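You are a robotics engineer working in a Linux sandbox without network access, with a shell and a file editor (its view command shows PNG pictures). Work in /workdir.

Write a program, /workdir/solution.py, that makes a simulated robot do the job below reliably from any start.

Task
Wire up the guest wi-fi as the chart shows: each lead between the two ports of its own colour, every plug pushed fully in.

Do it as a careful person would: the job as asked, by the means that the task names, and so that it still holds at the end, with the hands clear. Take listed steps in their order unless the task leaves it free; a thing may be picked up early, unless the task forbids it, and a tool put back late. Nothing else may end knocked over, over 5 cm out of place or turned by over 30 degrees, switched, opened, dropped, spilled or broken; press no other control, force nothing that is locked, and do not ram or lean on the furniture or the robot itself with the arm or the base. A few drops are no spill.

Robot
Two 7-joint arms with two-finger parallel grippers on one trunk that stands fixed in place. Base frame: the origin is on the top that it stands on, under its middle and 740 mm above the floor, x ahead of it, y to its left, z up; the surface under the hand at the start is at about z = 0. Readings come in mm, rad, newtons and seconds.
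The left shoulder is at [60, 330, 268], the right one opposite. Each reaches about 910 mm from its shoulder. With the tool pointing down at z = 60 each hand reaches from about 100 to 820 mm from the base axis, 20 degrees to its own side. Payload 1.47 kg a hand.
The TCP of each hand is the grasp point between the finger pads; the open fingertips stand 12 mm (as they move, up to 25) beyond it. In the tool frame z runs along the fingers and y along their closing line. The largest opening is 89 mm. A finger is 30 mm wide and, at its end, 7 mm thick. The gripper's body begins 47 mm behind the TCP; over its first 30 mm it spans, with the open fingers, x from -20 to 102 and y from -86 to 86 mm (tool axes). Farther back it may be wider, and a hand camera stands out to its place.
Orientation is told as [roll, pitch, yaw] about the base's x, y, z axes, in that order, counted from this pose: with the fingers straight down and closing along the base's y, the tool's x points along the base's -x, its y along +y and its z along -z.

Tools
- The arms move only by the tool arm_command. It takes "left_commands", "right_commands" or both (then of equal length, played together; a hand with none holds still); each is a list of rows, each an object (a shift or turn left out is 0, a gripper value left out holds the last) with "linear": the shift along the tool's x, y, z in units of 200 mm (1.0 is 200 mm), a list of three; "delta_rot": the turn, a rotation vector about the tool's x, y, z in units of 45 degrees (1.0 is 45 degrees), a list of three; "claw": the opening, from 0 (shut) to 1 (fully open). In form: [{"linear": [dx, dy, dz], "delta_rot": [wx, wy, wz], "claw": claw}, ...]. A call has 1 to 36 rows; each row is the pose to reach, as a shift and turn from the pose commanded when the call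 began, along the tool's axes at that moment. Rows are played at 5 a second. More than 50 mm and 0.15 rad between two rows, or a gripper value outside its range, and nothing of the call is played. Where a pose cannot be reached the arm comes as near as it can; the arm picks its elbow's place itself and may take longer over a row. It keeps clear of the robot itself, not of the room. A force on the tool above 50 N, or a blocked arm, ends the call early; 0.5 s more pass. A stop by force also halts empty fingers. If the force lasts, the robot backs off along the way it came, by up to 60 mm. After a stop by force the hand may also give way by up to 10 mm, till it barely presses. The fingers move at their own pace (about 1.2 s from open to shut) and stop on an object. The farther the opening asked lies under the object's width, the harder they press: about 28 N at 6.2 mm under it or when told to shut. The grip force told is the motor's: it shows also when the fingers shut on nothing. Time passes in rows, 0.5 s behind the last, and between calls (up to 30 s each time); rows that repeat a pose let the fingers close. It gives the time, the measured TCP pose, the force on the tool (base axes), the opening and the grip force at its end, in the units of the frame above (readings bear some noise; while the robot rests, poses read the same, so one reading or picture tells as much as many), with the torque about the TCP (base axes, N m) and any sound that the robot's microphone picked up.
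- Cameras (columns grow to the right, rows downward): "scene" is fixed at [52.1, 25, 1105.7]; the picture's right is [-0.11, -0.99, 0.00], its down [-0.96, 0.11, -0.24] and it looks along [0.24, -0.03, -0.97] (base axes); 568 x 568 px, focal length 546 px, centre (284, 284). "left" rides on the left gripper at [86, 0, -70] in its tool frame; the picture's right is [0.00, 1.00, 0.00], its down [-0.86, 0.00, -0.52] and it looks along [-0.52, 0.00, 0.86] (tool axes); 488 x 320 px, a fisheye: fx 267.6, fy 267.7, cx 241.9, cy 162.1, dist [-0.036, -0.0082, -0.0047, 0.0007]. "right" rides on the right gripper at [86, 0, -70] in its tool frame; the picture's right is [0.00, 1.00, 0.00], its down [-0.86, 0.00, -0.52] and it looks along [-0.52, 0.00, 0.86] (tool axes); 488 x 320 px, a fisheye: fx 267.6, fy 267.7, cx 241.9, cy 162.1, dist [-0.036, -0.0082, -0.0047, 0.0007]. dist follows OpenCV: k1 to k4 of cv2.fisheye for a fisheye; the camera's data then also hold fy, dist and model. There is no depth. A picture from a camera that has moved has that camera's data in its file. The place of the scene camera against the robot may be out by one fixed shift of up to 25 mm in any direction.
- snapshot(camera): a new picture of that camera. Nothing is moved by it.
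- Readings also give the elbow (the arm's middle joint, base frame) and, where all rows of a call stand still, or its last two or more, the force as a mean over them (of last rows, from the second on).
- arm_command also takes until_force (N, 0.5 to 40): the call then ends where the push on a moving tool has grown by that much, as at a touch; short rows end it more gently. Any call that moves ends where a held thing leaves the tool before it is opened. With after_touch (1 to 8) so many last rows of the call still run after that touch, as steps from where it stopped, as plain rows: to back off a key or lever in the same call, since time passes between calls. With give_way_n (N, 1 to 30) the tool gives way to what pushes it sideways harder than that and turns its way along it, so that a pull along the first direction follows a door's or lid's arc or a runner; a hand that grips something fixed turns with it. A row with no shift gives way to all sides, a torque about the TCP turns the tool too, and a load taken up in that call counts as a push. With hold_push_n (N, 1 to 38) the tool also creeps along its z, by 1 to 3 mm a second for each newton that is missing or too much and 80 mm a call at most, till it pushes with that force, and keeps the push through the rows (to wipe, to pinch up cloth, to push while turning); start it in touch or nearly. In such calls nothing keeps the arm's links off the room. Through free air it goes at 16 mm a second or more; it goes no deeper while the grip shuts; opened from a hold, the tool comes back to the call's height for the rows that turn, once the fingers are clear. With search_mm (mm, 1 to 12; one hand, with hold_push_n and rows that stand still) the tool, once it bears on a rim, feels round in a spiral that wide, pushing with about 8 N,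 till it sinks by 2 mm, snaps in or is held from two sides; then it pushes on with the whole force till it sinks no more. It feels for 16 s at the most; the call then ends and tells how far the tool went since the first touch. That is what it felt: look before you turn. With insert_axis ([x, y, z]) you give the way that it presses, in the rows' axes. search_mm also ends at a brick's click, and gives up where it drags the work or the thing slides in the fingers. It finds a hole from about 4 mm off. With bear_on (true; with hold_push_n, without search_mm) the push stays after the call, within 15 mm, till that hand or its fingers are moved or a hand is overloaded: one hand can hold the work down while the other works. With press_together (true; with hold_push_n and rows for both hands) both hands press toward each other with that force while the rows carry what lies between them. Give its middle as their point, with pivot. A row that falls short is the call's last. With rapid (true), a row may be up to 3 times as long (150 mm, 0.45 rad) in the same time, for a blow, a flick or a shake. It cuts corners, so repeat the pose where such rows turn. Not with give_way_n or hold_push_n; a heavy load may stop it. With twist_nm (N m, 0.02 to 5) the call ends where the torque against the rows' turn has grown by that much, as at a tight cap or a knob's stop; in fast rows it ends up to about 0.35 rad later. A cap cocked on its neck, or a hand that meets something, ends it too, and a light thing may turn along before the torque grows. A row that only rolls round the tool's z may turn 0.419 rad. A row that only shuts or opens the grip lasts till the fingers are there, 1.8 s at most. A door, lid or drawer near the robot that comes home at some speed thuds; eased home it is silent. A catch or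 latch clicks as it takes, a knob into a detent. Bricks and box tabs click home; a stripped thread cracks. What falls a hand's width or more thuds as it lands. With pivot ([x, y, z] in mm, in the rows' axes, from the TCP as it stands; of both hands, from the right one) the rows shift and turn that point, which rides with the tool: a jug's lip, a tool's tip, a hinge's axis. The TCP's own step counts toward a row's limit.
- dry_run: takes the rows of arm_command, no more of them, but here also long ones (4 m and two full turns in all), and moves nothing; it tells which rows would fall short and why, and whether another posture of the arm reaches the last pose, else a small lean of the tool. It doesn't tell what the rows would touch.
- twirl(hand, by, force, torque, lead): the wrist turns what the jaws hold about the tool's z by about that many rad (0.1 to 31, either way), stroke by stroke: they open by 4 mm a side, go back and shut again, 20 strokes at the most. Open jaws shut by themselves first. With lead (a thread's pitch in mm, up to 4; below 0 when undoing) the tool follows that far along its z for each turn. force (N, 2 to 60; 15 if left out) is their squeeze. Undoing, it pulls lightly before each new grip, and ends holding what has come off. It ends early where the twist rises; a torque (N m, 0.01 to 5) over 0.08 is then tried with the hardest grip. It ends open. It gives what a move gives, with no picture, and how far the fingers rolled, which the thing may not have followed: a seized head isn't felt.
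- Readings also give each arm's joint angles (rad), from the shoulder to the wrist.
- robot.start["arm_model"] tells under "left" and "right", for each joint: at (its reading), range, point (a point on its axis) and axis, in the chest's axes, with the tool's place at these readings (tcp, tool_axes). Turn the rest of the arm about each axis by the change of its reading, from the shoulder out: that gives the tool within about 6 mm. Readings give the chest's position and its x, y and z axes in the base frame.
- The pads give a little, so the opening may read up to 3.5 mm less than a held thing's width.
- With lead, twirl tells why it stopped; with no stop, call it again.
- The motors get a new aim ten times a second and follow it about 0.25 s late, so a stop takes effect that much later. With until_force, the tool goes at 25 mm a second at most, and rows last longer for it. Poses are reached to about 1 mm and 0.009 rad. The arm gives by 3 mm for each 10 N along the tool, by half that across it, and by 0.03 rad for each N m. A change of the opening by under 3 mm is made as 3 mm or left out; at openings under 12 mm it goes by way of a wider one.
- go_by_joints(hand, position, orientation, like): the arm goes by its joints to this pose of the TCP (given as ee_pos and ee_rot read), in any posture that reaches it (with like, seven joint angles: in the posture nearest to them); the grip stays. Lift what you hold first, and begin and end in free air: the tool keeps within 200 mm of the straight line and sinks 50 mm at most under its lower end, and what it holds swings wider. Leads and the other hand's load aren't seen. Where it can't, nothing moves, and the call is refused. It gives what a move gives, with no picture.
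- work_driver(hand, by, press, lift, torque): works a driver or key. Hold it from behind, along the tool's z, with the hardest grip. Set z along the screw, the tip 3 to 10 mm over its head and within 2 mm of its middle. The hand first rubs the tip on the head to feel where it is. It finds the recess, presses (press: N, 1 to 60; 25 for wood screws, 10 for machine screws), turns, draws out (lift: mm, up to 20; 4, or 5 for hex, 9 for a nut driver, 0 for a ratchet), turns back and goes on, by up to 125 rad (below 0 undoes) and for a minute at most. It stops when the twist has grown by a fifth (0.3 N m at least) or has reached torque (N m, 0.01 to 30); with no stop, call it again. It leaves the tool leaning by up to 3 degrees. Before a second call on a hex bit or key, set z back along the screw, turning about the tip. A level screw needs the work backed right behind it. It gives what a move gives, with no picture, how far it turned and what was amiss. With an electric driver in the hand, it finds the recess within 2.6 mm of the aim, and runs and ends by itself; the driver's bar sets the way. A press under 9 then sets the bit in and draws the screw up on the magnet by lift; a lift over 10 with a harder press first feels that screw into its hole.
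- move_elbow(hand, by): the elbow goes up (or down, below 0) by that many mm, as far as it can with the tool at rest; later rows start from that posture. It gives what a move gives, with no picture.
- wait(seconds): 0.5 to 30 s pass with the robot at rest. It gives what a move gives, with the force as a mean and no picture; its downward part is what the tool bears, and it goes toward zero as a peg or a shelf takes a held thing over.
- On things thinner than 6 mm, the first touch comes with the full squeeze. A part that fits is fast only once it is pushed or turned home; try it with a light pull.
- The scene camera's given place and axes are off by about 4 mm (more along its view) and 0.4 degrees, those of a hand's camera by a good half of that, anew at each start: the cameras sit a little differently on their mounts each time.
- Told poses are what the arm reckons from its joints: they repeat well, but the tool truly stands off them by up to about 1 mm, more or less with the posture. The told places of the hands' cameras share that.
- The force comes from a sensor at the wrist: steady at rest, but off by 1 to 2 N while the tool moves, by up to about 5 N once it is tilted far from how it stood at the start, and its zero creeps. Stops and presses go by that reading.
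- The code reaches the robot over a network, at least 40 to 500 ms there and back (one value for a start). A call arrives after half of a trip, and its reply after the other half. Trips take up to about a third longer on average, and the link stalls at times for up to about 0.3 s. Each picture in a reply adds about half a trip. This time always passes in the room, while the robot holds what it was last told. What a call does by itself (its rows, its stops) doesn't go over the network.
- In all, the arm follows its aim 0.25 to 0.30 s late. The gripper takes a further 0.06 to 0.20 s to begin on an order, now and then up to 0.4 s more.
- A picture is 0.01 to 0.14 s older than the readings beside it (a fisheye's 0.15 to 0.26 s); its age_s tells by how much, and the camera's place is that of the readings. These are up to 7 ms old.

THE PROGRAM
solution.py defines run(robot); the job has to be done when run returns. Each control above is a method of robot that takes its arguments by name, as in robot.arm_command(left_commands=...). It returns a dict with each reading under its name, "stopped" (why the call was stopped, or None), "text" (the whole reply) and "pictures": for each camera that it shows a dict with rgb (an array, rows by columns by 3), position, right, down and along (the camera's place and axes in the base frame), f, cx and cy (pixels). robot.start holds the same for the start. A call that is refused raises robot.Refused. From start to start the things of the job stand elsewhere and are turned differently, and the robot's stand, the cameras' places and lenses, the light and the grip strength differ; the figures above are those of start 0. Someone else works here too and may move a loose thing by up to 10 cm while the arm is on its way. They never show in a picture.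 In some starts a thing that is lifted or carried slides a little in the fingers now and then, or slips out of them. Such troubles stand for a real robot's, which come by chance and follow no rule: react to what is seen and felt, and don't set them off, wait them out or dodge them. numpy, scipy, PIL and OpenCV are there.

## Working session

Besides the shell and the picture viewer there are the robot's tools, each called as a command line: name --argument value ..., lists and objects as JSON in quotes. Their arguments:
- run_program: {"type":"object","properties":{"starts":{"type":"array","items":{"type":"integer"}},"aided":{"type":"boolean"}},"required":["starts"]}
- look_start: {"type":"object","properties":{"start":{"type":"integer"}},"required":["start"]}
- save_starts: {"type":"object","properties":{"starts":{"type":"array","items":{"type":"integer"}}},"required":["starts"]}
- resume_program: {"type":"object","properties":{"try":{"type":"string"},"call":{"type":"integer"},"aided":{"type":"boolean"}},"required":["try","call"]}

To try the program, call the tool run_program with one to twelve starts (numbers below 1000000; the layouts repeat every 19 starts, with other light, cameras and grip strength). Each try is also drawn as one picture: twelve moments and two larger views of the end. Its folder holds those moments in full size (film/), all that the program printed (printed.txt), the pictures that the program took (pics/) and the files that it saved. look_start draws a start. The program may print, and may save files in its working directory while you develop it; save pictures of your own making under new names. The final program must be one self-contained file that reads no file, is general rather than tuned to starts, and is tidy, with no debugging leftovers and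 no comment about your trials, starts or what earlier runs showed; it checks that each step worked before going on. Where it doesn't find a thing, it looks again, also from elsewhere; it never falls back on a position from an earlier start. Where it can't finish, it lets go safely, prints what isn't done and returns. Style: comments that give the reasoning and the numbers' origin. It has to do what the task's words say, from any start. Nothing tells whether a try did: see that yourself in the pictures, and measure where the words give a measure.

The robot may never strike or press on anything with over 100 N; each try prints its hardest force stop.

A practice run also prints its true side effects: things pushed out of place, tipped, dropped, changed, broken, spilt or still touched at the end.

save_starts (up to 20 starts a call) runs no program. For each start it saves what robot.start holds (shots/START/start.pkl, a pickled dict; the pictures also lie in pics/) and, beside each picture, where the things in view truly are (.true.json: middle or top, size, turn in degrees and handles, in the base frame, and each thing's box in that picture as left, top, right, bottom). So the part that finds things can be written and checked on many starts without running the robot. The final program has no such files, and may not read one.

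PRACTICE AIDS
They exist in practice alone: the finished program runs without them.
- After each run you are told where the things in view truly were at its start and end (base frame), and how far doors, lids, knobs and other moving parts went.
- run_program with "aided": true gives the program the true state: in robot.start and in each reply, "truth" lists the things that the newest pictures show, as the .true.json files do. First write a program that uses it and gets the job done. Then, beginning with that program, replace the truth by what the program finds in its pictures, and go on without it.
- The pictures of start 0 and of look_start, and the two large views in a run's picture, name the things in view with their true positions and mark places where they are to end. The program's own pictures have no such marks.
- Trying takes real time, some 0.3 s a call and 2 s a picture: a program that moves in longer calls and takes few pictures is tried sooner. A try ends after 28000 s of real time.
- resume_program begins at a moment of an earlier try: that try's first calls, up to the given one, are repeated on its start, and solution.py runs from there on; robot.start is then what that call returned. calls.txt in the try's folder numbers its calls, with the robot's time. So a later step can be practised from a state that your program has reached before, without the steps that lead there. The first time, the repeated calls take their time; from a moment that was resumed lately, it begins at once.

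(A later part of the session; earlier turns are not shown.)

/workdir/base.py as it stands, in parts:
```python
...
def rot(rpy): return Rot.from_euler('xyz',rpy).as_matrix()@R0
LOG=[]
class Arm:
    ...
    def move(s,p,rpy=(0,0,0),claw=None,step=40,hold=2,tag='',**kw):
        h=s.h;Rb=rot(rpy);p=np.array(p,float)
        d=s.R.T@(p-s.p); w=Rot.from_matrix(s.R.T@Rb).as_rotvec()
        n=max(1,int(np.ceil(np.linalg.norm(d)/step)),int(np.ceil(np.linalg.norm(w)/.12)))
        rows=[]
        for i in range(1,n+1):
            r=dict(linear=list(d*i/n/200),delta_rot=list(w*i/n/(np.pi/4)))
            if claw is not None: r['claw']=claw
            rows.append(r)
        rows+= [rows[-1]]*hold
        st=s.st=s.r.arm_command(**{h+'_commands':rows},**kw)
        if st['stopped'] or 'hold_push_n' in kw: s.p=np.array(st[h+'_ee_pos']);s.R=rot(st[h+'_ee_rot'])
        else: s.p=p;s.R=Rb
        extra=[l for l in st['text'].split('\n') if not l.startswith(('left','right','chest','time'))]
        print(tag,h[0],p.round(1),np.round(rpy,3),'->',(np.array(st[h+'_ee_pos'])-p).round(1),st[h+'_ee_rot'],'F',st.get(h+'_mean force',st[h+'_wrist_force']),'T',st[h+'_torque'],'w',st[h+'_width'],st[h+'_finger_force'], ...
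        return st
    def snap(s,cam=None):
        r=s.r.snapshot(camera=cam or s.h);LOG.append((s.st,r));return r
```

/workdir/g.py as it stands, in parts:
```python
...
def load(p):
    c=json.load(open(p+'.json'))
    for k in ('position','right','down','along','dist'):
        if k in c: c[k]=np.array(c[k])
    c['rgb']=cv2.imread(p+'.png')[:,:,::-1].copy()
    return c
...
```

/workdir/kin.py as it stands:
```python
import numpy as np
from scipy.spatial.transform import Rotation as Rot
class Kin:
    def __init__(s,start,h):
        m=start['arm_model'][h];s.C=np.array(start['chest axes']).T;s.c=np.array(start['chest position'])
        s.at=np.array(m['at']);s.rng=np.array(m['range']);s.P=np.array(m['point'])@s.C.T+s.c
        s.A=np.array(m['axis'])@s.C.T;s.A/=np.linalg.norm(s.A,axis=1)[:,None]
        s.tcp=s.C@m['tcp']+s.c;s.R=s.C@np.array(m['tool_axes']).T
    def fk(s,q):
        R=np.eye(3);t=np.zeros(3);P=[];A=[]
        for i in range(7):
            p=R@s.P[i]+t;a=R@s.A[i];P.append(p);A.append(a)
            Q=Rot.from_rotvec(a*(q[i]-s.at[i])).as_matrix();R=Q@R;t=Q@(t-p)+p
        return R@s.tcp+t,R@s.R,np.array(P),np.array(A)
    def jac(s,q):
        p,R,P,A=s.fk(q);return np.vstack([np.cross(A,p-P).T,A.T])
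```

```bash
cd /workdir; grep -v "^#" runs/005_start0/printed.txt | python3 -c "
import sys,re
t=sys.stdin.read().replace('\n     at',' at')
for l in t.split('\n'):
    if l.startswith('servo'):
        m=re.match(r'(\S+) \w \[(.*?)\].*-> \[.*?\] (\[.*?\]) F (\[.*?\]) T (\[.*?\]) w \S+ \S+ \S+ (\[.*\]) at(.*)',l)
        print(m[1],m[7],m[4],m[6] if m[6]!='[]' else '')
    else: print(l[:420])
"
```

```text
 r [ 338.1 -484.7  120. ] [ 0.     0.    -0.105] -> [-0.7  0.  -0.4] [-0.002, 0.002, -0.1] F [0.29, -0.38, -0.33] T [-0.03, 0.01, -0.02] w 29.1 0.0 3.4 []
 r [ 338.1 -484.7   26.8] [ 0.     0.    -0.105] -> [-0.4 -0.1  0. ] [-0.004, 0.002, -0.101] F [0.2, 0.01, -0.07] T [0.0, 0.03, 0.0] w 29.1 0.1 5.9 []
grip r [ 338.1 -484.7   26.8] [ 0.     0.    -0.105] -> [-0.3  0.1  0. ] [-0.002, 0.002, -0.105] F [-0.03, 0.07, 0.11] T [-0.02, 0.01, -0.01] w 16.7 27.8 7.8 []
 r [ 338.1 -484.7   71.8] [ 0.     0.    -0.105] -> [ 0.  -0.3  0.6] [-0.002, 0.002, -0.105] F [-0.25, 0.34, -0.28] T [-0.03, 0.01, -0.01] w 16.7 28.0 9.4 []
 r [ 376.  -375.    71.8] [0 0 0] -> [-0.7 -0.1 -0.1] [-0.002, -0.004, -0.002] F [0.08, 0.09, 0.0] T [0.02, -0.01, -0.01] w 16.7 28.1 11.7 []
 r [ 384.  -375.    71.8] [0 0 0] -> [ 0.2 -0.2 -0.2] [-0.002, -0.004, -0.002] F [0.14, 0.12, -0.23] T [-0.04, 0.01, 0.0] w 16.7 28.0 13.0 []
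servo6  [ 385.8 -375.4   72. ] [-1.03, 0.23, -2.26] 
servo6  [ 386.8 -375.2   72. ] [-2.85, 0.33, -2.38] 
servo8  [ 387.1 -375.2   72.1] [-3.29, 0.29, -4.29] 
servo8  [ 388.5 -375.3   72.1] [-5.97, 0.76, -1.61] 
servo10  [ 388.6 -375.3   72.2] [-6.6, 0.66, -2.82] 
servo10  [ 389.3 -375.2   72.2] [-7.85, -0.86, -2.14] 
servo12  [ 389.5 -375.3   72.2] [-8.69, 0.52, -1.56] 
servo12  [ 390.5 -374.9   72.2] [-10.45, -0.95, -0.66] 
servo15  [ 391.8 -374.8   72.3] [-8.28, 0.68, -4.17] 
servo15  [ 394.1 -374.8   72.1] [-8.32, 0.19, -4.0] ['heard: snap']
servo20  [ 394.6 -374.7   72.3] [-16.71, -1.42, -1.14] 
servo20  [ 394.6 -374.8   72.3] [-18.95, 0.95, -0.19] 
servo0  [ 394.5 -374.8   72.2] [-12.32, 0.58, -2.05] 
servo0  [ 394.3 -374.8   71.9] [-5.75, 0.62, -1.67] 
servo0  [ 394.2 -374.7   71.7] [-2.78, 0.25, -1.16] 
servo0  [ 393.8 -374.9   71.7] [2.31, -0.04, -0.14] 
servo0  [ 393.9 -374.9   71.7] [1.33, -0.13, 2.38] 
HOME [ 393.9 -374.9   71.7]
servo-4  [ 393.9 -374.9   71.7] [1.85, -0.1, 2.59] 
servo-8  [ 393.7 -375.    71.7] [7.87, 1.91, -0.98] 
servo-8  [ 392.8 -375.1   71.5] [8.23, 0.29, -0.9] 
servo-12  [ 392.6 -375.1   71.4] [8.28, 0.21, 1.32] 
servo-12  [ 391.3 -374.8   71.4] [8.26, 0.26, 1.61] 
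servo-16  [ 386.2 -375.4   71.3] [1.5, 0.09, 7.44] ['heard: pop']
servo-16  [ 380.5 -374.7   67.2] [0.01, 0.18, -0.28] 
 r [ 382.  -374.9   71.7] [0 0 0] -> [-0.2  0.2 -0.5] [-0.002, 0.0, 0.0] F [-0.03, 0.16, -0.05] T [-0.04, 0.03, -0.01] w 16.7 27.4 50.2 []
OFFSET 0 0 start [-11.2  -0.1   0.5] end [-6.4  0.   0.4] [-3.69 -0.14 -3.29]
OFFSET 1 0 start [-10.9   1.1  -0.2] end [-6.9  0.7  0.5] [-4.7  -1.96 -2.18]
OFFSET 1.5 0 start [-10.9   1.4   0.3] end [-6.8  0.7  0.5] [-4.94 -2.22 -1.86]
OFFSET 2 0 start [-11.    1.6   0.1] end [-8.6  2.   0.4] [-9.55 -0.22  1.41]
OFFSET 2.5 0 start [-10.8   2.3   0. ] end [-8.6  2.4  0.9] [-7.56 -1.46  0.45]
OFFSET -1.5 0 start [-10.8  -1.9   0.6] end [-6.9 -0.7  0.5] [-3.68  2.08 -2.35]
OFFSET -2 0 start [-11.   -2.8   0.1] end [-8.7 -1.6  0.7] [-10.14   0.21   1.54]
OFFSET 0 1 start [-11.4  -0.4   1.3] end [-6.6  0.3  1.7] [-3.38  0.42 -3.01]
OFFSET 0 1.5 start [-11.1  -0.2   1.7] end [-6.3  0.1  1.9] [-3.29  0.19 -3.47]
OFFSET 0 2 start [-11.1   0.3   2.1] end [-6.1 -0.4  2. ] [-4.11  0.56 -3.18]
OFFSET 0 2.5 start [-11.1  -0.1   2.7] end [-6.3 -0.4  3.1] [-3.15  0.78 -2.24]
OFFSET 0 -1 start [-11.1  -0.4  -0.6] end [-8.2  0.1 -0.1] [-8.98 -1.03  3.06]
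OFFSET 0 -1.5 start [-10.8  -0.3  -1.4] end [-8.4  0.1 -0.6] [-8.65 -0.15  3.05]
OFFSET 0 -2 start [-11.4  -0.6  -1.7] end [-8.3  0.6 -1.2] [-8.47  0.03  2.49]
OFFSET 0 -2.5 start [-11.   -0.7  -1.8] end [-8.5  0.2 -1.8] [-8.24 -0.03  2.33]
 r [ 385.  -372.9   74.2] [0 0 0] -> [ 0.  -0.4  0.3] [-0.002, 0.0, -0.002] F [-0.07, 0.1, -0.5] T [-0.01, 0.02, -0.03] w 16.7 28.2 115.3 []
search r [ 385.  -372.9   74.2] [0 0 0] -> [ 6.2 -1.8  0.6] [-0.002, 0.037, 0.0] F [-8.71, 0.39, 1.81] T [-0.15, -0.06, 0.02] w 16.7 27.6 119.4 ['the right tool went since the first touch: [5.6, -2.4, 1.6]', 'stopped in row 1 (right hand): it sank and bears again, or is held from two sides; the commanded pose is now the measured one'] at [ 391.2 -374.7   74.8]
 r [ 391.2 -374.7   74.8] [0 0 0] -> [-1.  -0.2 -0.7] [-0.002, 0.004, 0.002] F [-2.36, 0.12, -2.35] T [-0.14, 0.07, -0.01] w 16.7 28.1 120.9 []
servo0  [ 390.1 -374.9   74. ] [-1.6, 0.41, -0.47] 
servo0  [ 390.  -374.9   73.9] [2.41, 0.37, -1.43] 
servo0  [ 390.  -374.9   73.9] [2.52, 0.32, -1.38] 
open r [ 389.7 -374.6   73.4] [0 0 0] -> [ 0.2 -0.   0.3] [0.002, 0.005, 0.0] F [0.27, 0.2, -0.19] T [-0.03, 0.0, -0.01] w 26.7 0.0 126.8 []
 r [ 379.7 -374.6  133.4] [0 0 0] -> [-0.1 -0.2  0. ] [0.002, 0.002, 0.0] F [-0.43, 0.44, 0.3] T [-0.08, 0.04, -0.02] w 26.7 0.1 128.3 []
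[{'name': 'white plug', 'centre': [402.0, -375.0, 51.0], 'size': [17.0, 10.0, 35.0], 'yaw': -89.0, 'tilt': 88, 'foot_top_z': [45.0, 57.0]}]
 r [ 354.5 -347.1  120. ] [ 0.     0.    -0.681] -> [0.1 0.2 0.1] [-0.002, 0.002, -0.68] F [0.01, 0.3, -0.11] T [-0.03, 0.04, -0.01] w 30.1 0.1 131.2 []
 r [ 354.5 -347.1   26.8] [ 0.     0.    -0.681] -> [0.2 0.1 0.1] [-0.002, 0.0, -0.68] F [0.08, 0.34, -0.05] T [-0.06, 0.02, -0.02] w 30.1 0.1 133.6 []
grip r [ 354.5 -347.1   26.8] [ 0.     0.    -0.681] -> [0.2 0.1 0.2] [-0.002, 0.0, -0.68] F [-0.04, 0.4, 0.11] T [-0.03, 0.02, -0.01] w 12.7 27.7 135.5 []
 r [ 354.5 -347.1   72.5] [ 0.     0.    -0.681] -> [-0.2 -0.2  0.3] [-0.002, 0.0, -0.68] F [-0.01, 0.45, -0.04] T [-0.08, 0.03, -0.03] w 12.7 28.0 137.2 []
 r [ 380.  -195.    72.5] [0 0 0] -> [0.6 0.2 0. ] [-0.002, -0.001, -0.002] F [0.13, 0.39, -0.17] T [0.0, 0.0, -0.01] w 13.3 28.1 139.9 []
 r [ 388.  -195.    72.5] [0 0 0] -> [-0.2  0.1 -0.3] [-0.002, 0.002, -0.002] F [-0.91, 0.57, -2.56] T [-0.05, 0.11, -0.02] w 13.3 28.3 141.1 []
servo6  [ 389.2 -195.1   72.3] [-2.69, 0.25, -4.52] 
servo6  [ 389.6 -195.4   72.3] [-4.0, 1.8, -5.05] 
servo8  [ 390.2 -195.3   72.5] [-6.72, 0.52, -2.76] 
servo8  [ 390.4 -195.3   72.5] [-7.73, 0.43, -2.18] 
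servo10  [ 390.9 -195.4   72.8] [-7.9, 1.37, -4.66] 
servo10  [ 391.1 -195.3   72.9] [-8.85, 0.79, -4.09] 
servo12  [ 391.4 -195.3   72.9] [-10.86, 1.7, -3.46] 
servo12  [ 392.4 -194.9   72.9] [-12.0, -0.25, -2.45] 
servo15  [ 392.5 -195.    73. ] [-11.76, 1.77, -5.54] 
servo15  [ 395.  -195.1   72.8] [-8.6, 0.39, -7.41] ['heard: snap']
servo20  [ 395.5 -195.    72.9] [-15.32, 0.43, -4.8] 
servo20  [ 395.7 -195.2   72.9] [-20.77, 0.56, -1.7] 
servo0  [ 395.6 -195.2   72.7] [-15.0, -0.39, -3.04] 
servo0  [ 395.4 -195.3   72.5] [-8.38, 0.16, -3.01] 
servo0  [ 395.3 -195.2   72.4] [-3.39, -0.82, -3.15] 
servo0  [ 395.2 -195.2   72.2] [-1.87, 0.05, -1.07] 
servo0  [ 395.2 -195.2   72.2] [-0.59, 0.04, -0.65] 
HOME [ 395.2 -195.2   72.2]
servo-4  [ 395.2 -195.2   72.2] [2.51, -0.03, -1.39] 
servo-8  [ 395.1 -195.1   72.1] [7.25, -0.07, -3.97] 
servo-8  [ 395.  -195.1   72. ] [5.64, -1.05, -0.38] 
servo-12  [ 395.  -195.2   72. ] [8.76, 0.86, -2.82] 
servo-12  [ 394.  -195.2   72.1] [7.86, -0.24, 0.14] 
servo-16  [ 390.2 -194.8   72.2] [6.07, -0.62, 1.16] 
servo-16  [ 384.1 -196.2   69. ] [0.17, 0.41, 0.17] ['heard: pop']
 r [ 386.  -195.2   72.2] [0 0 0] -> [0.1 0.  0.2] [-0.002, 0.004, -0.002] F [0.02, 0.38, -0.3] T [-0.06, 0.02, -0.02] w 12.7 27.9 178.1 []
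OFFSET 0 0 start [-8.2 -0.3 -0.1] end [-5.2  0.   0.4] [-5.53  0.72 -1.47]
OFFSET 1 0 start [-8.2  0.6  0.2] end [-5.2  0.9  0.5] [-5.75  0.61 -1.95]
OFFSET 1.5 0 start [-8.1  1.8  0.1] end [-5.5  1.   0.3] [-7.12  0.41 -0.69]
OFFSET 2 0 start [-7.9  2.1  0. ] end [-6.2  1.6  0.6] [-9.99  0.13  2.74]
OFFSET 2.5 0 start [-8.3  2.6  0.4] end [-6.4  2.3  0.6] [-8.33  0.4   0.37]
OFFSET -1.5 0 start [-8.  -1.   0.1] end [-5.5 -0.9  0.7] [-7.9   1.45 -0.25]
OFFSET -2 0 start [-8.1 -2.1  0.1] end [-6.2 -1.9  0.6] [-8.68  0.64  0.38]
OFFSET 0 1 start [-7.9  0.5  1.2] end [-5.  -0.5  0.8] [-6.91  0.18 -1.22]
OFFSET 0 1.5 start [-8.  0.  2.] end [-5.2 -0.5  1.1] [-5.48  0.61 -4.23]
OFFSET 0 2 start [-8.3  0.4  2.1] end [-4.8 -0.4  1.6] [-5.48  1.07 -5.08]
OFFSET 0 2.5 start [-8.1  0.2  2.5] end [-5.3 -0.8  1.8] [-5.16  0.74 -4.78]
OFFSET 0 -1 start [-8.  -0.1 -0.8] end [-4.9  0.2  0.9] [-6.57  1.08  1.78]
OFFSET 0 -1.5 start [-7.7  0.  -1.1] end [-6.   0.1 -0.9] [-8.54  0.07  0.5 ]
OFFSET 0 -2 start [-6.7  0.6 -0.1] end [-4.5  0.7  0. ] [-8.26  0.09  5.19]
OFFSET 0 -2.5 start [-8.2  0.  -2.7] end [-4.7  0.3 -0.8] [-6.53  1.01  1.52]
 r [ 389.  -193.2   74.7] [0 0 0] -> [ 0.   0.3 -0.1] [-0.002, 0.004, -0.002] F [-0.61, 0.08, -0.17] T [-0.05, 0.02, -0.03] w 12.7 27.6 243.0 []
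search r [ 389.  -193.2   74.7] [0 0 0] -> [ 7.5 -1.7 -1.5] [-0.009, 0.06, 0.0] F [-9.41, 0.17, 1.46] T [-0.08, 0.0, -0.03] w 12.7 28.0 248.0 ['the right tool went since the first touch: [7.5, -1.7, -0.8]', 'heard: snap', 'stopped in row 1 (right hand): it sank and bears again, or is held from two sides; the commanded pose is now the measured one'] at [ 396.5 -194.9   73.2]
 r [ 396.5 -194.9   73.2] [0 0 0] -> [-1.1 -0.1 -1.1] [0.0, 0.002, 0.003] F [-2.82, 0.92, -1.83] T [-0.02, 0.09, -0.01] w 12.7 27.4 249.4 []
servo0  [ 395.4 -195.    72.1] [-2.14, 1.57, -3.04] 
servo0  [ 395.3 -194.8   72.1] [-0.1, -1.8, -3.57] 
servo0  [ 395.3 -194.9   72. ] [1.28, -0.22, -4.28] 
open r [ 395.4 -195.1   72.5] [0 0 0] -> [-0.1  0.2 -0.6] [0.0, -0.002, 0.002] F [-0.25, 0.02, 0.03] T [-0.06, -0.03, -0.02] w 26.7 0.1 256.0 []
 r [ 385.4 -195.1  132.5] [0 0 0] -> [ 0.1 -0.3  0.4] [0.0, -0.002, 0.002] F [-0.43, -0.28, 0.49] T [-0.03, 0.02, -0.03] w 26.7 0.1 257.5 []
[{'name': 'white plug', 'centre': [406.0, -195.0, 50.0], 'size': [13.0, 9.0, 30.0], 'yaw': -90.0, 'tilt': 91, 'foot_top_z': [45.0, 55.0]}, {'name': 'white plug', 'centre': [402.0, -375.0, 49.0], 'size': [17.0, 10.0, 35.0], 'yaw': -91.0, 'tilt': 94, 'foot_top_z': [43.0, 55.0]}]
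 l [306.5 312.5 120. ] [0.    0.    0.297] -> [-0.5 -0.3 -0.2] [0.0, 0.002, 0.295] F [-0.12, -0.21, -0.34] T [0.05, -0.02, 0.01] w 29.1 0.1 260.2 []
 l [306.5 312.5  26.8] [0.    0.    0.297] -> [-0.1  0.8  0.2] [-0.001, 0.003, 0.295] F [-0.07, -0.25, -0.12] T [0.01, -0.01, 0.0] w 29.1 0.0 262.7 []
grip l [306.5 312.5  26.8] [0.    0.    0.297] -> [-0.1  0.7  0.2] [-0.001, 0.003, 0.295] F [-0.14, -0.26, 0.21] T [0.02, -0.03, 0.0] w 15.2 27.9 264.6 []
 l [306.5 312.5  70.5] [0.    0.    0.297] -> [0.2 0.7 0.3] [0.0, 0.002, 0.295] F [-0.53, -0.09, -0.07] T [0.02, -0.03, 0.0] w 15.2 27.7 266.3 []
 l [375.  280.4  70.5] [0 0 0] -> [0.3 0.7 0.3] [0.002, -0.004, 0.002] F [0.07, -0.24, -0.24] T [0.03, -0.05, 0.01] w 14.9 28.4 268.1 []
 l [383.  280.4  70.5] [0 0 0] -> [ 0.1 -0.1  0.1] [0.002, -0.004, 0.002] F [-0.36, -0.31, -0.04] T [0.05, -0.08, 0.0] w 14.9 28.0 269.4 []
servo6  [385.2 280.7  71.4] [-0.83, -0.9, 0.01] 
servo6  [386.  280.5  71.2] [-2.6, -0.55, -3.54] 
servo8  [386.7 279.9  71. ] [-4.3, -0.42, -3.68] 
servo8  [386.8 280.   71. ] [-5.96, -2.02, -2.94] 
servo10  [387.8 280.1  71. ] [-7.14, 0.04, -1.92] 
servo10  [387.9 280.2  71. ] [-8.13, -1.67, -1.54] 
servo12  [390.9 280.   71. ] [-6.38, -0.3, -2.72] 
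servo12  [391.  280.   71.1] [-8.83, 0.24, -2.83] 
servo15  [391.6 280.2  71.4] [-12.16, -0.66, -1.24] 
servo15  [391.6 280.2  71.4] [-13.87, -0.76, -0.37] 
servo18  [392.1 280.2  71.5] [-16.14, -0.76, -1.17] 
servo18  [392.1 280.2  71.5] [-16.17, -0.77, -1.19] 
servo22  [392.7 280.1  71.5] [-19.38, -0.99, -1.53] 
servo22  [392.8 280.1  71.6] [-22.35, -0.67, 0.25] 
servo20  [392.8 280.1  71.6] [-19.92, -1.06, -1.61] 
servo20  [393.2 280.1  71.5] [-20.94, -0.62, 1.22] 
servo0  [393.1 280.   71.3] [-13.94, 0.91, -0.63] 
servo0  [392.9 280.   71. ] [-9.94, 0.69, 1.7] 
servo0  [392.6 280.4  70.6] [-2.08, -0.5, -0.85] 
servo0  [392.5 280.4  70.5] [1.8, -0.47, -1.57] 
servo0  [392.5 280.4  70.5] [-0.56, -0.24, 0.49] 
HOME [392.5 280.4  70.5]
servo-4  [392.4 280.4  70.4] [0.96, -0.23, 2.4] 
servo-8  [391.1 279.6  70.4] [3.02, 1.88, 4.4] 
servo-8  [389.  280.1  70.4] [3.4, -0.74, 2.17] 
servo-12  [384.8 280.5  68.1] [-0.19, -0.35, 1.26] 
servo-12  [381.2 279.8  66.2] [-0.27, -0.24, -0.03] 
servo-16  [377.9 280.2  64.7] [-0.26, -0.27, -0.04] 
 l [381.  280.4  70.5] [0 0 0] -> [-0.1  0.4 -0.3] [0.002, -0.004, 0.002] F [-0.35, -0.22, -0.08] T [0.06, -0.05, 0.0] w 14.9 28.0 310.6 []
OFFSET 0 0 start [-10.7   0.3  -0.4] end [-6.2  0.   0.5] [-3.4  -1.2  -2.54]
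OFFSET 1 0 start [-10.    1.8   0.2] end [-8.1  1.4  0.6] [-9.56 -1.14  0.96]
OFFSET 1.5 0 start [-10.5   2.2  -0.1] end [-8.1  1.6  0.2] [-8.83  0.67  1.12]
OFFSET 2 0 start [-10.4   2.3   0.4] end [-8.1  2.4  0.8] [-8.6  -1.16  1.56]
OFFSET 2.5 0 start [-10.9   3.2   0. ] end [-8.1  2.8  0.4] [-9.68 -1.28  0.99]
OFFSET -1.5 0 start [-10.4  -1.3  -0.2] end [-5.9 -0.9  0.4] [-4.03  0.56 -2.09]
OFFSET -2 0 start [-10.4  -1.1   0. ] end [-6.1 -1.   0.3] [-4.5   2.17 -0.9 ]
OFFSET 0 1 start [-11.    0.7   0.8] end [-6.7  0.3  1.5] [-4.61 -2.3  -2.16]
OFFSET 0 1.5 start [-9.9  0.5  1.8] end [-7.   0.5  1.7] [-5.74 -1.7  -1.49]
OFFSET 0 2 start [-10.2   0.7   2. ] end [-7.5  0.3  2.4] [-6.63 -0.73 -1.15]
OFFSET 0 2.5 start [-10.2   0.5   2.6] end [-8.   0.2  3. ] [-8.64  0.08  2.13]
OFFSET 0 -1 start [-10.4   0.5  -1.2] end [-6.2  0.1 -0.4] [-4.45 -2.41 -1.63]
OFFSET 0 -1.5 start [-10.8   0.7  -1.4] end [-5.9  0.  -0.6] [-4.63 -2.42 -0.61]
OFFSET 0 -2 start [-10.4   0.6  -1.8] end [-5.9 -0.2 -0.7] [-5.05 -1.99  1.04]
OFFSET 0 -2.5 start [-10.7   1.1  -2.6] end [-5.6 -0.3 -0.6] [-5.71 -2.14  2.56]
 l [384.  282.4  73. ] [0 0 0] -> [ 0.2 -0.1 -0.3] [0.002, -0.004, 0.002] F [-0.34, -0.21, -0.18] T [0.02, -0.05, 0.0] w 14.9 28.1 375.5 []
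search l [384.  282.4  73. ] [0 0 0] -> [ 9.8 -2.3 -1. ] [0.005, 0.061, -0.005] F [-8.95, -0.23, 1.38] T [0.01, -0.03, -0.01] w 14.9 27.4 380.0 ['the left tool went since the first touch: [9.2, -2.6, 0.3]', 'stopped in row 1 (left hand): it sank and bears again, or is held from two sides; the commanded pose is now the measured one'] at [393.8 280.1  72. ]
 l [393.8 280.1  72. ] [0 0 0] -> [-1.6 -0.2 -1.2] [0.0, 0.005, 0.003] F [-3.1, -0.37, -1.61] T [0.04, 0.06, 0.0] w 14.9 28.1 381.5 []
servo0  [392.1 279.9  70.7] [0.74, -0.61, -3.91] 
servo0  [392.  279.9  70.6] [-0.73, -0.27, -0.24] 
servo0  [392.  279.9  70.6] [-0.56, -0.34, -0.02] 
open l [391.9 280.   69.9] [0 0 0] -> [ 0.1 -0.1  0.7] [0.0, 0.0, 0.003] F [-0.42, -0.26, 0.19] T [0.05, -0.05, 0.0] w 26.7 0.2 387.7 []
 l [381.9 280.  129.9] [0 0 0] -> [-0.5  0.1  0.5] [0.0, 0.0, 0.003] F [-0.68, -0.06, 0.47] T [0.05, -0.02, 0.0] w 26.7 0.0 389.2 []
[{'name': 'green plug', 'centre': [403.0, 280.0, 50.0], 'size': [15.0, 13.0, 39.0], 'yaw': -90.0, 'tilt': 91, 'foot_top_z': [43.0, 57.0]}, {'name': 'white plug', 'centre': [406.0, -195.0, 50.0], 'size': [13.0, 9.0, 30.0], 'yaw': -90.0, 'tilt': 91, 'foot_top_z': [45.0, 55.0]}, {'name': 'white plug', 'centre': [402.0, -375.0, 49.0], 'size': [17.0, 10.0, 35.0], 'yaw': -91.0, 'tilt': 94, 'foot_top_z': [43.0, 55.0]}]
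```

```bash
cd /workdir; sed -i "s/        extra=\[l for/        LOG.append(dict(cmd=(p,Rb),h=h,tag=tag,kw=kw,st={k:v for k,v in st.items() if k not in ('truth','pictures')}))\n        extra=[l for/; s/LOG.append((s.st,r));//" base.py; cat base.py > solution.py; cat >> solution.py <<'EOF'
def run(robot):
    A={h:Arm(robot,h) for h in ('left','right')}
    def F(a): return np.array(a.st[a.h+'_mean force'])
    def pos(a): return np.array(a.st[a.h+'_ee_pos'])
    def servo(a,fx,f0,n=1,tag='servo'):
        for i in range(n):
            e=F(a)-f0+np.array([fx,0,0])
            d=np.array([[.5,0,.22],[0,.25,0],[.22,0,.33]])@e
            d=d*min(1,6/np.linalg.norm(d))
            a.move(a.p+d,hold=2,tag=tag+'%d'%fx); print('     at',pos(a))
    a=A['left'];h='left'
    a.move((340,250,150),claw=.33)
    r=robot.move_elbow(hand='left',by=100);print(r['text']);a.p=np.array(r['left_ee_pos']);a.R=rot(r['left_ee_rot'])
    for col,c,port in [('green',(318,316),(416,280.2,50)),('green',(286,431),(416,380,50)),('yellow',(281,251),(416,200,50))]:
        hz=6.5;tip=12;front=7
        a.move((330,c[1],150))
        T=min([t for t in a.snap()['truth'] if t['name']==col+' plug'],key=lambda t:np.hypot(t['centre'][0]-c[0],t['centre'][1]-c[1]));c=T['centre'][:2];yaw=T['yaw']+90
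        yaw=np.radians(yaw);f=np.array([np.cos(yaw),np.sin(yaw)])
        back=19
        g=np.array(c)+f*(front-back)
        a.move((*g,80),(0,0,yaw),claw=.33)
        a.move((*g,26.3),(0,0,yaw),step=15)
        a.move((*g,26.3),(0,0,yaw),claw=0,tag='grip',hold=0)
        z=port[2]+pos(a)[2]-hz
        a.move((*g,z),(0,0,yaw),step=20,hold=0)
        x0=port[0]-back-tip
        a.move((x0-10,port[1],z),step=20,hold=0)
        a.move((x0-2,port[1],z),step=20);f0=F(a)
        for fx in (8,12,16,20,25,30,34,38,41,44,44):
            servo(a,fx,f0)
            if 'snap' in a.st['text']: break
        servo(a,0,f0,3)
        a.move(a.p,claw=.3,tag='open',hold=0)
        a.move(a.p+(-10,0,60))
        print([t for t in a.snap()['truth'] if 'plug' in t['name'] and t['centre'][2]>20])
    pickle.dump(LOG,open('log.pkl','wb'))
EOF
cat > pp.py <<'EOF'
import sys,re
t=open(sys.argv[1]).read().replace('\n     at',' at')
for l in t.split('\n'):
    if l.startswith('#'): continue
    if l.startswith('servo'):
        m=re.match(r'(\S+) \w \[(.*?)\].*-> \[.*?\] (\[.*?\]) F (\[.*?\]) T (\[.*?\]) w \S+ \S+ \S+ (\[.*\]) at(.*)',l)
        print(m[1],m[7],m[3],m[4],m[6] if m[6]!='[]' else '')
    else: print(l[:420])
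EOF
```

```text
(no output)
```

run_program --starts '[0]' --aided true

```text
start 0: the program ran to its end; ended at 87 s after 66 calls; force stops 0; side effects: none; picture: runs/006_start0/film.png
truly, at the start (base frame, mm): green lead middle [206.0, 345.0, 3.0]; green plug middle [282.0, 431.0, 7.0], turned -73.0 degrees; green plug middle [318.0, 316.0, 7.0], turned -73.0 degrees; yellow lead middle [198.0, 171.0, 3.0]; yellow plug middle [281.0, 251.0, 7.0], turned -77.0 degrees; yellow plug middle [307.0, 133.0, 7.0], turned -77.0 degrees; blue lead middle [249.0, -83.0, 4.0]; blue plug middle [355.0, -17.0, 7.0], turned -92.0 degrees; blue plug middle [349.0, -157.0, 7.0], turned -92.0 degrees; red lead middle [238.0, -118.0, 3.0]; red plug middle [361.0, -55.0, 6.0], turned -97.0 degrees; red plug middle [333.0, -211.0, 6.0], turned -98.0 degrees; white lead middle [257.0, -410.0, 3.0]; white plug middle [364.0, -357.0, 5.0], turned -96.0 degrees; white plug middle [350.0, -486.0, 5.0], turned -96.0 degrees
truly, at the end (base frame, mm): green lead middle [311.0, 330.0, 32.0]; green plug middle [408.0, 380.0, 50.0], turned -90.0 degrees; green plug middle [408.0, 280.0, 50.0], turned -90.0 degrees; yellow lead middle [276.0, 192.0, 19.0]; yellow plug middle [408.0, 200.0, 50.0], turned -90.0 degrees; yellow plug middle [319.0, 115.0, 7.0], turned -107.0 degrees; blue lead middle [249.0, -83.0, 4.0]; blue plug middle [355.0, -17.0, 7.0], turned -92.0 degrees; blue plug middle [349.0, -157.0, 7.0], turned -92.0 degrees; red lead middle [238.0, -118.0, 3.0]; red plug middle [361.0, -55.0, 6.0], turned -97.0 degrees; red plug middle [333.0, -211.0, 6.0], turned -98.0 degrees; white lead middle [257.0, -410.0, 3.0]; white plug middle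 [364.0, -357.0, 5.0], turned -96.0 degrees; white plug middle [350.0, -486.0, 5.0], turned -96.0 degrees
]
     at [392.  200.2  71.1]
servo25 l [404.7 199.1  77.1] [0 0 0] -> [-12.2   1.   -5.8] [0.005, 0.031, -0.002] F [-21.24, 0.32, -1.82] T [-0.11, 0.4, 0.03] w 14.9 27.6 72.5 []
     at [392.5 200.1  71.3]
servo30 l [408.8 199.2  78.6] [0 0 0] -> [-16.   1.  -7.] [0.007, 0.04, -0.007] F [-28.19, -1.58, -2.31] T [-0.17, 0.51, 0.03] w 14.9 28.2 73.8 []
     at [392.8 200.2  71.6]
servo34 l [411.3 198.8  79.2] [0 0 0] -> [-17.5   1.5  -7.8] [0.007, 0.044, -0.007] F [-30.66, -1.26, -1.18] T [-0.17, 0.54, 0.02] w 14.9 27.4 75.1 []
     at [393.8 200.3  71.4]
servo38 l [414.8 198.4  80.6] [0 0 0] -> [-20.6   1.9  -9. ] [0.009, 0.052, -0.007] F [-35.33, -1.61, -1.47] T [-0.17, 0.64, 0.03] w 14.9 27.8 76.4 []
     at [394.2 200.3  71.6]
servo41 l [417.4 198.   81.5] [0 0 0] -> [-22.7   2.3  -9.9] [0.012, 0.056, -0.009] F [-37.23, -1.66, 1.28] T [-0.13, 0.65, 0.01] w 14.9 28.2 77.7 []
     at [394.7 200.3  71.6]
servo44 l [421.2 197.5  83.5] [0 0 0] -> [-26.    2.9 -11.9] [0.014, 0.061, -0.011] F [-37.44, -1.87, 1.5] T [-0.11, 0.63, -0.01] w 14.9 27.5 78.9 []
     at [395.2 200.4  71.6]
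servo44 l [424.9 197.1  85.6] [0 0 0] -> [-25.5   3.  -14.4] [0.016, 0.061, -0.011] F [-33.74, -2.47, -5.15] T [-0.11, 0.55, -0.01] w 14.9 28.1 80.2 ['heard: snap']
     at [399.4 200.1  71.2]
servo0 l [419.5 196.9  82.9] [0 0 0] -> [-19.9   3.1 -11.9] [0.016, 0.049, -0.004] F [-32.74, 0.41, -5.82] T [-0.03, 0.4, 0.11] w 14.9 27.9 81.5 []
     at [399.6 200.   71. ]
servo0 l [414.2 196.9  80.2] [0 0 0] -> [-14.5   3.1  -9.3] [0.014, 0.042, -0.002] F [-23.81, 0.66, -8.65] T [0.06, 0.5, 0.06] w 14.9 28.0 82.8 []
     at [399.7 200.   70.9]
servo0 l [409.  196.9  77.2] [0 0 0] -> [-9.6  3.3 -6.5] [0.01, 0.032, 0.002] F [-15.96, 2.9, -6.38] T [0.04, 0.43, 0.07] w 14.9 27.8 84.0 []
     at [399.4 200.2  70.7]
open l [409.  196.9  77.2] [0 0 0] -> [-9.4  3.1 -6.3] [0.01, 0.032, 0.002] F [-0.88, 0.58, -0.2] T [-0.04, -0.04, 0.0] w 26.7 0.0 85.5 []
 l [399.  196.9 137.2] [0 0 0] -> [0.4 1.1 0.6] [-0.003, -0.004, 0.0] F [-0.66, 0.43, 0.22] T [-0.03, -0.05, -0.01] w 26.7 0.0 87.0 []
[{'name': 'green plug', 'centre': [408.0, 380.0, 50.0], 'size': [15.0, 13.0, 39.0], 'yaw': -90.0, 'tilt': 92, 'foot_top_z': [43.0, 57.0]}, {'name': 'green plug', 'centre': [408.0, 280.0, 50.0], 'size': [15.0, 13.0, 39.0], 'yaw': -90.0, 'tilt': 90, 'foot_top_z': [44.0, 57.0]}, {'name': 'yellow plug', 'centre': [408.0, 200.0, 50.0], 'size': [15.0, 13.0, 39.0], 'yaw': -90.0, 'tilt': 89, 'foot_top_z': [43.0, 57.0]}]
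```

```bash
cd /workdir; python3 pp.py runs/006_start0/printed.txt | grep -v "^right\|^chest"
```

```text
 l [340. 250. 150.] [0 0 0] -> [-0.4 -0.1 -0.3] [0.003, 0.0, 0.0] F [0.39, 0.0, -0.53] T [0.0, 0.01, 0.01] w 29.1 0.0 2.2 []
time_s: 3.4
left_ee_pos: [339.6, 249.9, 149.7]
left_ee_rot: [0.003, 0.0, 0.0]
left_wrist_force: [0.1, -0.1, -0.1]
left_torque: [0.02, 0.03, 0.0]
left_width: 29.1
left_finger_force: 0.1
left_joint angles: [0.707, -0.572, -0.431, 2.756, -0.288, 0.937, -2.628]
left_elbow: [-16.1, 424.0, 540.0]
left hand out of reach, approached as far as the arm can: row 1
 l [330. 316. 150.] [0 0 0] -> [ 0.5  0.4 -0.4] [0.0, 0.0, -0.002] F [-0.11, 0.37, -0.08] T [0.07, 0.0, 0.0] w 29.1 0.0 4.9 []
 l [306.5 312.5  80. ] [0.    0.    0.297] -> [-0.2  0.1  0.2] [-0.002, -0.003, 0.295] F [0.44, -0.17, -0.44] T [-0.01, 0.04, 0.0] w 29.1 0.0 6.8 []
 l [306.5 312.5  26.3] [0.    0.    0.297] -> [ 0.2  0.2 -0.1] [-0.002, -0.003, 0.295] F [0.29, 0.0, -0.16] T [0.02, 0.02, 0.01] w 29.1 0.0 8.7 []
grip l [306.5 312.5  26.3] [0.    0.    0.297] -> [0.2 0.1 0. ] [-0.002, -0.003, 0.295] F [0.18, -0.12, 0.04] T [0.02, 0.02, 0.01] w 14.9 27.7 10.2 []
 l [306.5 312.5  69.8] [0.    0.    0.297] -> [0.4 0.5 0.2] [-0.002, -0.003, 0.295] F [-0.1, 0.1, -0.3] T [0.0, 0.0, 0.01] w 14.9 27.7 11.4 []
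 l [375.  280.2  69.8] [0 0 0] -> [0.5 0.  0.1] [0.0, -0.002, 0.0] F [0.0, 0.2, -0.5] T [-0.03, 0.01, 0.0] w 14.9 27.8 12.9 []
 l [383.  280.2  69.8] [0 0 0] -> [ 0.5 -0.1  0.2] [-0.002, -0.002, 0.002] F [-0.05, -0.06, -0.32] T [0.0, -0.01, 0.0] w 14.9 28.0 14.2 []
servo8  [385.8 280.5  70. ] [0.0, 0.005, 0.0] [-2.2, -0.93, -3.19] 
servo12  [387.6 280.2  70.2] [0.0, 0.012, 0.002] [-6.65, -0.12, -3.0] 
servo16  [390.8 280.4  70.1] [0.0, 0.016, -0.002] [-7.17, -1.29, -5.01] 
servo20  [392.2 280.4  70.5] [0.002, 0.024, -0.002] [-14.13, -1.07, -2.23] 
servo25  [392.8 280.2  70.8] [0.002, 0.037, -0.002] [-21.79, -1.19, -2.41] 
servo30  [393.8 280.1  70.9] [0.002, 0.044, 0.0] [-27.55, -0.78, -1.22] 
servo34  [398.  280.1  70.6] [0.003, 0.04, -0.002] [-25.55, -0.49, -4.84] ['heard: snap']
servo0  [397.9 280.1  70.4] [0.004, 0.03, 0.0] [-17.63, 0.42, -3.23] 
servo0  [397.7 280.   70.1] [0.003, 0.015, 0.004] [-7.18, 2.03, -5.43] 
servo0  [397.3 279.9  69.9] [0.001, 0.004, 0.003] [-1.53, 2.38, -2.24] 
open l [397.2 279.5  70.5] [0 0 0] -> [ 0.8 -0.4  0.2] [0.002, 0.004, -0.005] F [-0.51, 0.77, -0.69] T [-0.01, 0.0, 0.0] w 26.7 0.0 28.3 []
 l [387.2 279.5 130.5] [0 0 0] -> [0.1 0.8 0.4] [0.0, -0.003, -0.003] F [-0.22, 0.17, 0.12] T [0.01, 0.02, 0.0] w 26.7 0.1 29.7 []
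[{'name': 'green plug', 'centre': [408.0, 280.0, 50.0], 'size': [15.0, 13.0, 39.0], 'yaw': -90.0, 'tilt': 90, 'foot_top_z': [43.0, 57.0]}]
 l [330. 431. 150.] [0 0 0] -> [ 0.2  0.  -0.4] [0.0, -0.003, -0.003] F [-0.24, 0.59, -0.02] T [0.01, 0.04, 0.0] w 26.7 0.0 32.0 []
 l [277.4 422.7  80. ] [0.    0.    0.768] -> [ 0.2 -0.5  0. ] [0.002, 0.002, 0.768] F [0.05, 0.05, -0.14] T [-0.01, 0.01, 0.0] w 30.1 0.0 34.7 []
 l [277.4 422.7  26.3] [0.    0.    0.768] -> [ 0.7 -0.1 -0.1] [0.0, 0.002, 0.766] F [0.01, 0.25, -0.1] T [-0.04, -0.04, 0.0] w 30.1 0.0 36.6 []
grip l [277.4 422.7  26.3] [0.    0.    0.768] -> [ 0.7 -0.1 -0.1] [0.0, 0.002, 0.766] F [-0.19, 0.22, 0.16] T [-0.05, -0.04, 0.01] w 14.9 27.7 38.0 []
 l [277.4 422.7  69.7] [0.    0.    0.768] -> [ 0.3 -0.4  0.2] [0.001, 0.002, 0.768] F [0.0, 0.2, -0.4] T [-0.02, 0.0, 0.0] w 14.9 28.2 39.3 []
 l [375.  380.   69.7] [0 0 0] -> [ 0.6 -0.2 -0.2] [0.0, 0.002, -0.001] F [-0.1, -0.1, -0.5] T [0.02, -0.01, 0.0] w 15.2 28.2 41.4 []
 l [383.  380.   69.7] [0 0 0] -> [0.7 0.1 0.1] [0.0, 0.002, 0.0] F [0.05, 0.19, -0.19] T [-0.02, -0.03, 0.01] w 15.2 28.1 42.7 []
servo8  [386.6 379.9  70.3] [0.0, 0.007, 0.001] [-1.25, -0.71, -3.66] 
servo12  [390.1 379.7  70.3] [0.0, 0.012, 0.002] [-2.88, 0.51, -7.15] 
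servo16  [392.8 379.8  70.3] [0.0, 0.017, 0.0] [-8.37, -0.29, -4.44] 
servo20  [397.2 379.6  70.6] [0.0, 0.021, 0.0] [-9.12, 0.14, -6.17] ['heard: snap']
servo0  [396.8 379.7  70.2] [0.0, 0.007, -0.002] [-0.46, 0.31, -5.76] 
servo0  [396.6 379.8  69.9] [0.0, 0.0, -0.002] [0.66, -0.34, 0.89] 
servo0  [396.6 379.8  69.9] [0.0, -0.002, -0.002] [2.41, -0.49, 1.7] 
open l [395.5 379.6  69.6] [0 0 0] -> [ 0.3 -0.  -0.2] [0.0, -0.002, -0.002] F [0.71, -0.05, 0.23] T [-0.02, 0.03, 0.0] w 26.7 0.0 52.9 []
 l [385.5 379.6 129.6] [0 0 0] -> [ 0.1  1.1 -0.2] [0.0, -0.002, 0.0] F [-0.4, -0.01, 0.29] T [0.0, 0.01, 0.0] w 26.7 0.1 54.4 []
[{'name': 'green plug', 'centre': [408.0, 380.0, 50.0], 'size': [15.0, 13.0, 39.0], 'yaw': -90.0, 'tilt': 92, 'foot_top_z': [43.0, 57.0]}, {'name': 'green plug', 'centre': [408.0, 280.0, 50.0], 'size': [15.0, 13.0, 39.0], 'yaw': -90.0, 'tilt': 90, 'foot_top_z': [44.0, 57.0]}]
 l [330. 251. 150.] [0 0 0] -> [-0.2  0.3  0.5] [0.0, -0.002, 0.0] F [-0.23, -0.32, -0.18] T [-0.04, 0.01, 0.0] w 26.7 0.0 56.5 []
 l [269.3 248.3  80. ] [0.    0.    0.227] -> [0.6 0.8 0.2] [-0.005, 0.003, 0.229] F [0.03, -0.1, -0.44] T [-0.01, 0.02, 0.0] w 30.1 0.1 58.3 []
 l [269.3 248.3  26.3] [0.    0.    0.227] -> [0.8 0.7 0.3] [-0.005, 0.003, 0.229] F [0.09, -0.14, -0.27] T [0.02, 0.01, 0.01] w 30.1 0.1 60.2 []
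grip l [269.3 248.3  26.3] [0.    0.    0.227] -> [0.8 0.7 0.3] [-0.005, 0.003, 0.229] F [-0.04, -0.07, -0.04] T [0.03, -0.02, 0.01] w 14.9 27.8 61.7 []
 l [269.3 248.3  70.1] [0.    0.    0.227] -> [0.4 0.6 0.1] [-0.005, 0.003, 0.229] F [-0.1, 0.2, -0.5] T [-0.02, -0.02, 0.0] w 14.9 28.0 63.0 []
 l [375.  200.   70.1] [0 0 0] -> [1.  0.2 0. ] [0.0, -0.005, 0.004] F [-0.3, 0.0, -0.4] T [0.0, -0.03, 0.0] w 14.9 28.0 64.8 []
 l [383.  200.   70.1] [0 0 0] -> [0.7 0.7 0.5] [0.0, -0.005, 0.005] F [-0.05, 0.1, -0.38] T [-0.01, -0.03, 0.0] w 14.9 28.1 66.1 []
servo8  [385.8 200.6  71.8] [0.0, 0.0, 0.003] [-2.29, 0.11, -0.97] 
servo12  [387.7 200.2  71. ] [0.002, 0.012, -0.002] [-6.72, -0.71, -3.85] 
servo16  [388.9 200.5  71.1] [0.002, 0.017, -0.005] [-11.11, -2.21, -3.41] 
servo20  [392.  200.2  71.1] [0.005, 0.021, -0.003] [-13.0, -0.32, -4.08] 
servo25  [392.5 200.1  71.3] [0.005, 0.031, -0.002] [-21.24, 0.32, -1.82] 
servo30  [392.8 200.2  71.6] [0.007, 0.04, -0.007] [-28.19, -1.58, -2.31] 
servo34  [393.8 200.3  71.4] [0.007, 0.044, -0.007] [-30.66, -1.26, -1.18] 
servo38  [394.2 200.3  71.6] [0.009, 0.052, -0.007] [-35.33, -1.61, -1.47] 
servo41  [394.7 200.3  71.6] [0.012, 0.056, -0.009] [-37.23, -1.66, 1.28] 
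servo44  [395.2 200.4  71.6] [0.014, 0.061, -0.011] [-37.44, -1.87, 1.5] 
servo44  [399.4 200.1  71.2] [0.016, 0.061, -0.011] [-33.74, -2.47, -5.15] ['heard: snap']
servo0  [399.6 200.   71. ] [0.016, 0.049, -0.004] [-32.74, 0.41, -5.82] 
servo0  [399.7 200.   70.9] [0.014, 0.042, -0.002] [-23.81, 0.66, -8.65] 
servo0  [399.4 200.2  70.7] [0.01, 0.032, 0.002] [-15.96, 2.9, -6.38] 
open l [409.  196.9  77.2] [0 0 0] -> [-9.4  3.1 -6.3] [0.01, 0.032, 0.002] F [-0.88, 0.58, -0.2] T [-0.04, -0.04, 0.0] w 26.7 0.0 85.5 []
 l [399.  196.9 137.2] [0 0 0] -> [0.4 1.1 0.6] [-0.003, -0.004, 0.0] F [-0.66, 0.43, 0.22] T [-0.03, -0.05, -0.01] w 26.7 0.0 87.0 []
[{'name': 'green plug', 'centre': [408.0, 380.0, 50.0], 'size': [15.0, 13.0, 39.0], 'yaw': -90.0, 'tilt': 92, 'foot_top_z': [43.0, 57.0]}, {'name': 'green plug', 'centre': [408.0, 280.0, 50.0], 'size': [15.0, 13.0, 39.0], 'yaw': -90.0, 'tilt': 90, 'foot_top_z': [44.0, 57.0]}, {'name': 'yellow plug', 'centre': [408.0, 200.0, 50.0], 'size': [15.0, 13.0, 39.0], 'yaw': -90.0, 'tilt': 89, 'foot_top_z': [43.0, 57.0]}]
```

```bash
cd /workdir; python3 - <<'EOF'
import pickle,numpy as np
from kin import *
from base import rot
from scipy.optimize import nnls
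np.set_printoptions(suppress=True,precision=3,linewidth=200)
d=pickle.load(open('shots/0/start.pkl','rb'));K=Kin(d,'left')
L=pickle.load(open('runs/006_start0/log.pkl','rb'))
A=[];b=[]
for e in L:
    st=e['st']
    if not e['tag'].startswith('servo'):
        print(st['left_ee_pos'],st['left_ee_rot'][2],st['left_joint angles'],st['left_elbow']);continue
    q=st['left_joint angles'];J=K.jac(q);J[:3]/=1000
    W=np.r_[st['left_mean force'],st['left_torque']];tau=J.T@W
    dp=np.r_[(st['left_ee_pos']-e['cmd'][0])/1000,Rot.from_matrix(rot(st['left_ee_rot'])@e['cmd'][1].T).as_rotvec()]
    w=np.array([1000]*3+[200]*3)
    A.append(w[:,None]*J*tau[None]);b.append(w*dp)
c,r=nnls(np.vstack(A),np.concatenate(b));print(c*1000,1/c)
res=(np.vstack(A)@c-np.concatenate(b)).reshape(-1,6);print(res.std(0))
print((J*c)@J.T*1000)
EOF
```

```text
[339.6, 249.9, 149.7] 0.0 [0.934, -0.646, -0.651, 2.744, -0.456, 0.99, -2.492] [-0.0, 464.0, 527.2]
[330.5, 316.4, 149.6] -0.002 [0.572, -0.703, -0.529, 2.808, -0.398, 1.0, -2.768] [-55.8, 435.8, 521.1]
[306.3, 312.6, 80.2] 0.295 [0.483, -0.583, -0.52, 2.988, -0.429, 0.717, -2.477] [-37.1, 410.0, 538.1]
[306.7, 312.7, 26.2] 0.295 [0.531, -0.293, -0.599, 3.021, -0.433, 0.396, -2.492] [37.8, 376.9, 560.9]
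[306.7, 312.6, 26.3] 0.295 [0.531, -0.293, -0.599, 3.021, -0.433, 0.396, -2.492] [37.8, 376.9, 560.9]
[306.9, 313.0, 70.0] 0.295 [0.489, -0.538, -0.538, 2.997, -0.44, 0.661, -2.477] [-25.2, 406.0, 542.9]
[375.5, 280.2, 69.9] 0.0 [0.759, -0.234, -0.646, 2.768, -0.258, 0.576, -2.798] [62.1, 372.0, 563.1]
[383.5, 280.1, 70.0] 0.002 [0.771, -0.206, -0.656, 2.744, -0.23, 0.572, -2.819] [69.0, 366.0, 562.9]
[398.0, 279.1, 70.7] -0.005 [0.796, -0.148, -0.668, 2.691, -0.171, 0.578, -2.871] [81.0, 355.1, 563.9]
[387.3, 280.3, 130.9] -0.003 [0.728, -0.386, -0.586, 2.667, -0.29, 0.819, -2.77] [27.0, 398.1, 556.1]
[330.2, 431.0, 149.6] -0.003 [0.483, -0.77, -0.826, 2.737, -0.621, 1.073, -2.995] [-80.0, 447.2, 503.0]
[277.6, 422.2, 80.0] 0.768 [0.192, -0.714, -0.752, 2.997, -0.654, 0.827, -2.318] [-93.0, 395.9, 514.9]
[278.1, 422.6, 26.2] 0.766 [0.265, -0.394, -0.895, 3.026, -0.714, 0.476, -2.309] [-9.2, 391.1, 550.8]
[278.1, 422.6, 26.2] 0.766 [0.265, -0.394, -0.895, 3.026, -0.714, 0.476, -2.309] [-9.2, 391.1, 550.8]
[277.7, 422.3, 69.9] 0.768 [0.197, -0.665, -0.778, 3.005, -0.674, 0.77, -2.314] [-81.0, 396.1, 521.9]
[375.6, 379.8, 69.5] -0.001 [0.777, -0.323, -1.007, 2.752, -0.478, 0.621, -2.951] [44.0, 407.9, 555.2]
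[383.7, 380.1, 69.8] 0.0 [0.812, -0.29, -1.03, 2.728, -0.44, 0.614, -2.972] [52.9, 403.1, 556.8]
[395.8, 379.6, 69.4] -0.002 [0.866, -0.239, -1.065, 2.695, -0.377, 0.597, -3.014] [65.8, 394.1, 559.0]
[385.6, 380.7, 129.4] 0.0 [0.712, -0.494, -0.876, 2.656, -0.494, 0.878, -2.913] [2.9, 432.0, 542.1]
[329.8, 251.3, 150.5] 0.0 [0.822, -0.658, -0.543, 2.779, -0.391, 0.983, -2.539] [-18.0, 454.1, 527.1]
[269.9, 249.1, 80.2] 0.229 [0.717, -0.698, -0.48, 3.056, -0.429, 0.773, -2.258] [-39.0, 448.9, 522.2]
[270.1, 249.0, 26.6] 0.229 [0.738, -0.384, -0.548, 3.091, -0.473, 0.426, -2.253] [28.1, 396.0, 557.0]
[270.1, 249.0, 26.6] 0.229 [0.738, -0.384, -0.548, 3.091, -0.475, 0.426, -2.253] [28.1, 396.2, 556.0]
[269.7, 248.9, 70.2] 0.229 [0.717, -0.651, -0.492, 3.067, -0.443, 0.716, -2.257] [-30.0, 441.1, 528.9]
[376.0, 200.2, 70.1] 0.004 [1.023, -0.152, -0.658, 2.7, -0.176, 0.565, -2.62] [86.0, 348.8, 564.0]
[383.7, 200.7, 70.6] 0.005 [1.028, -0.127, -0.667, 2.676, -0.148, 0.565, -2.648] [89.9, 342.9, 564.0]
[399.6, 200.0, 70.9] 0.002 [1.031, -0.045, -0.672, 2.592, -0.045, 0.62, -2.742] [102.0, 323.0, 562.9]
[399.4, 198.0, 137.8] 0.0 [0.983, -0.271, -0.611, 2.553, -0.208, 0.817, -2.609] [64.9, 376.9, 562.1]
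[ 1.649  0.     1.084  1.537  6.289  3.237 27.814] [606.386     inf 922.686 650.43  159.002 308.936  35.953]
[1.762 0.504 1.076 0.433 0.527 0.331]
[[ 0.551 -0.058  0.278 -0.445 -1.388  0.203]
 [-0.058  0.418 -0.107  0.443  0.44   0.521]
 [ 0.278 -0.107  0.173 -0.261 -0.663  0.004]
 [-0.445  0.443 -0.261  2.335  0.969 -1.832]
 [-1.388  0.44  -0.663  0.969  4.388  0.836]
 [ 0.203  0.521  0.004 -1.832  0.836 34.887]]<stdin>:18: RuntimeWarning: divide by zero encountered in divide
```

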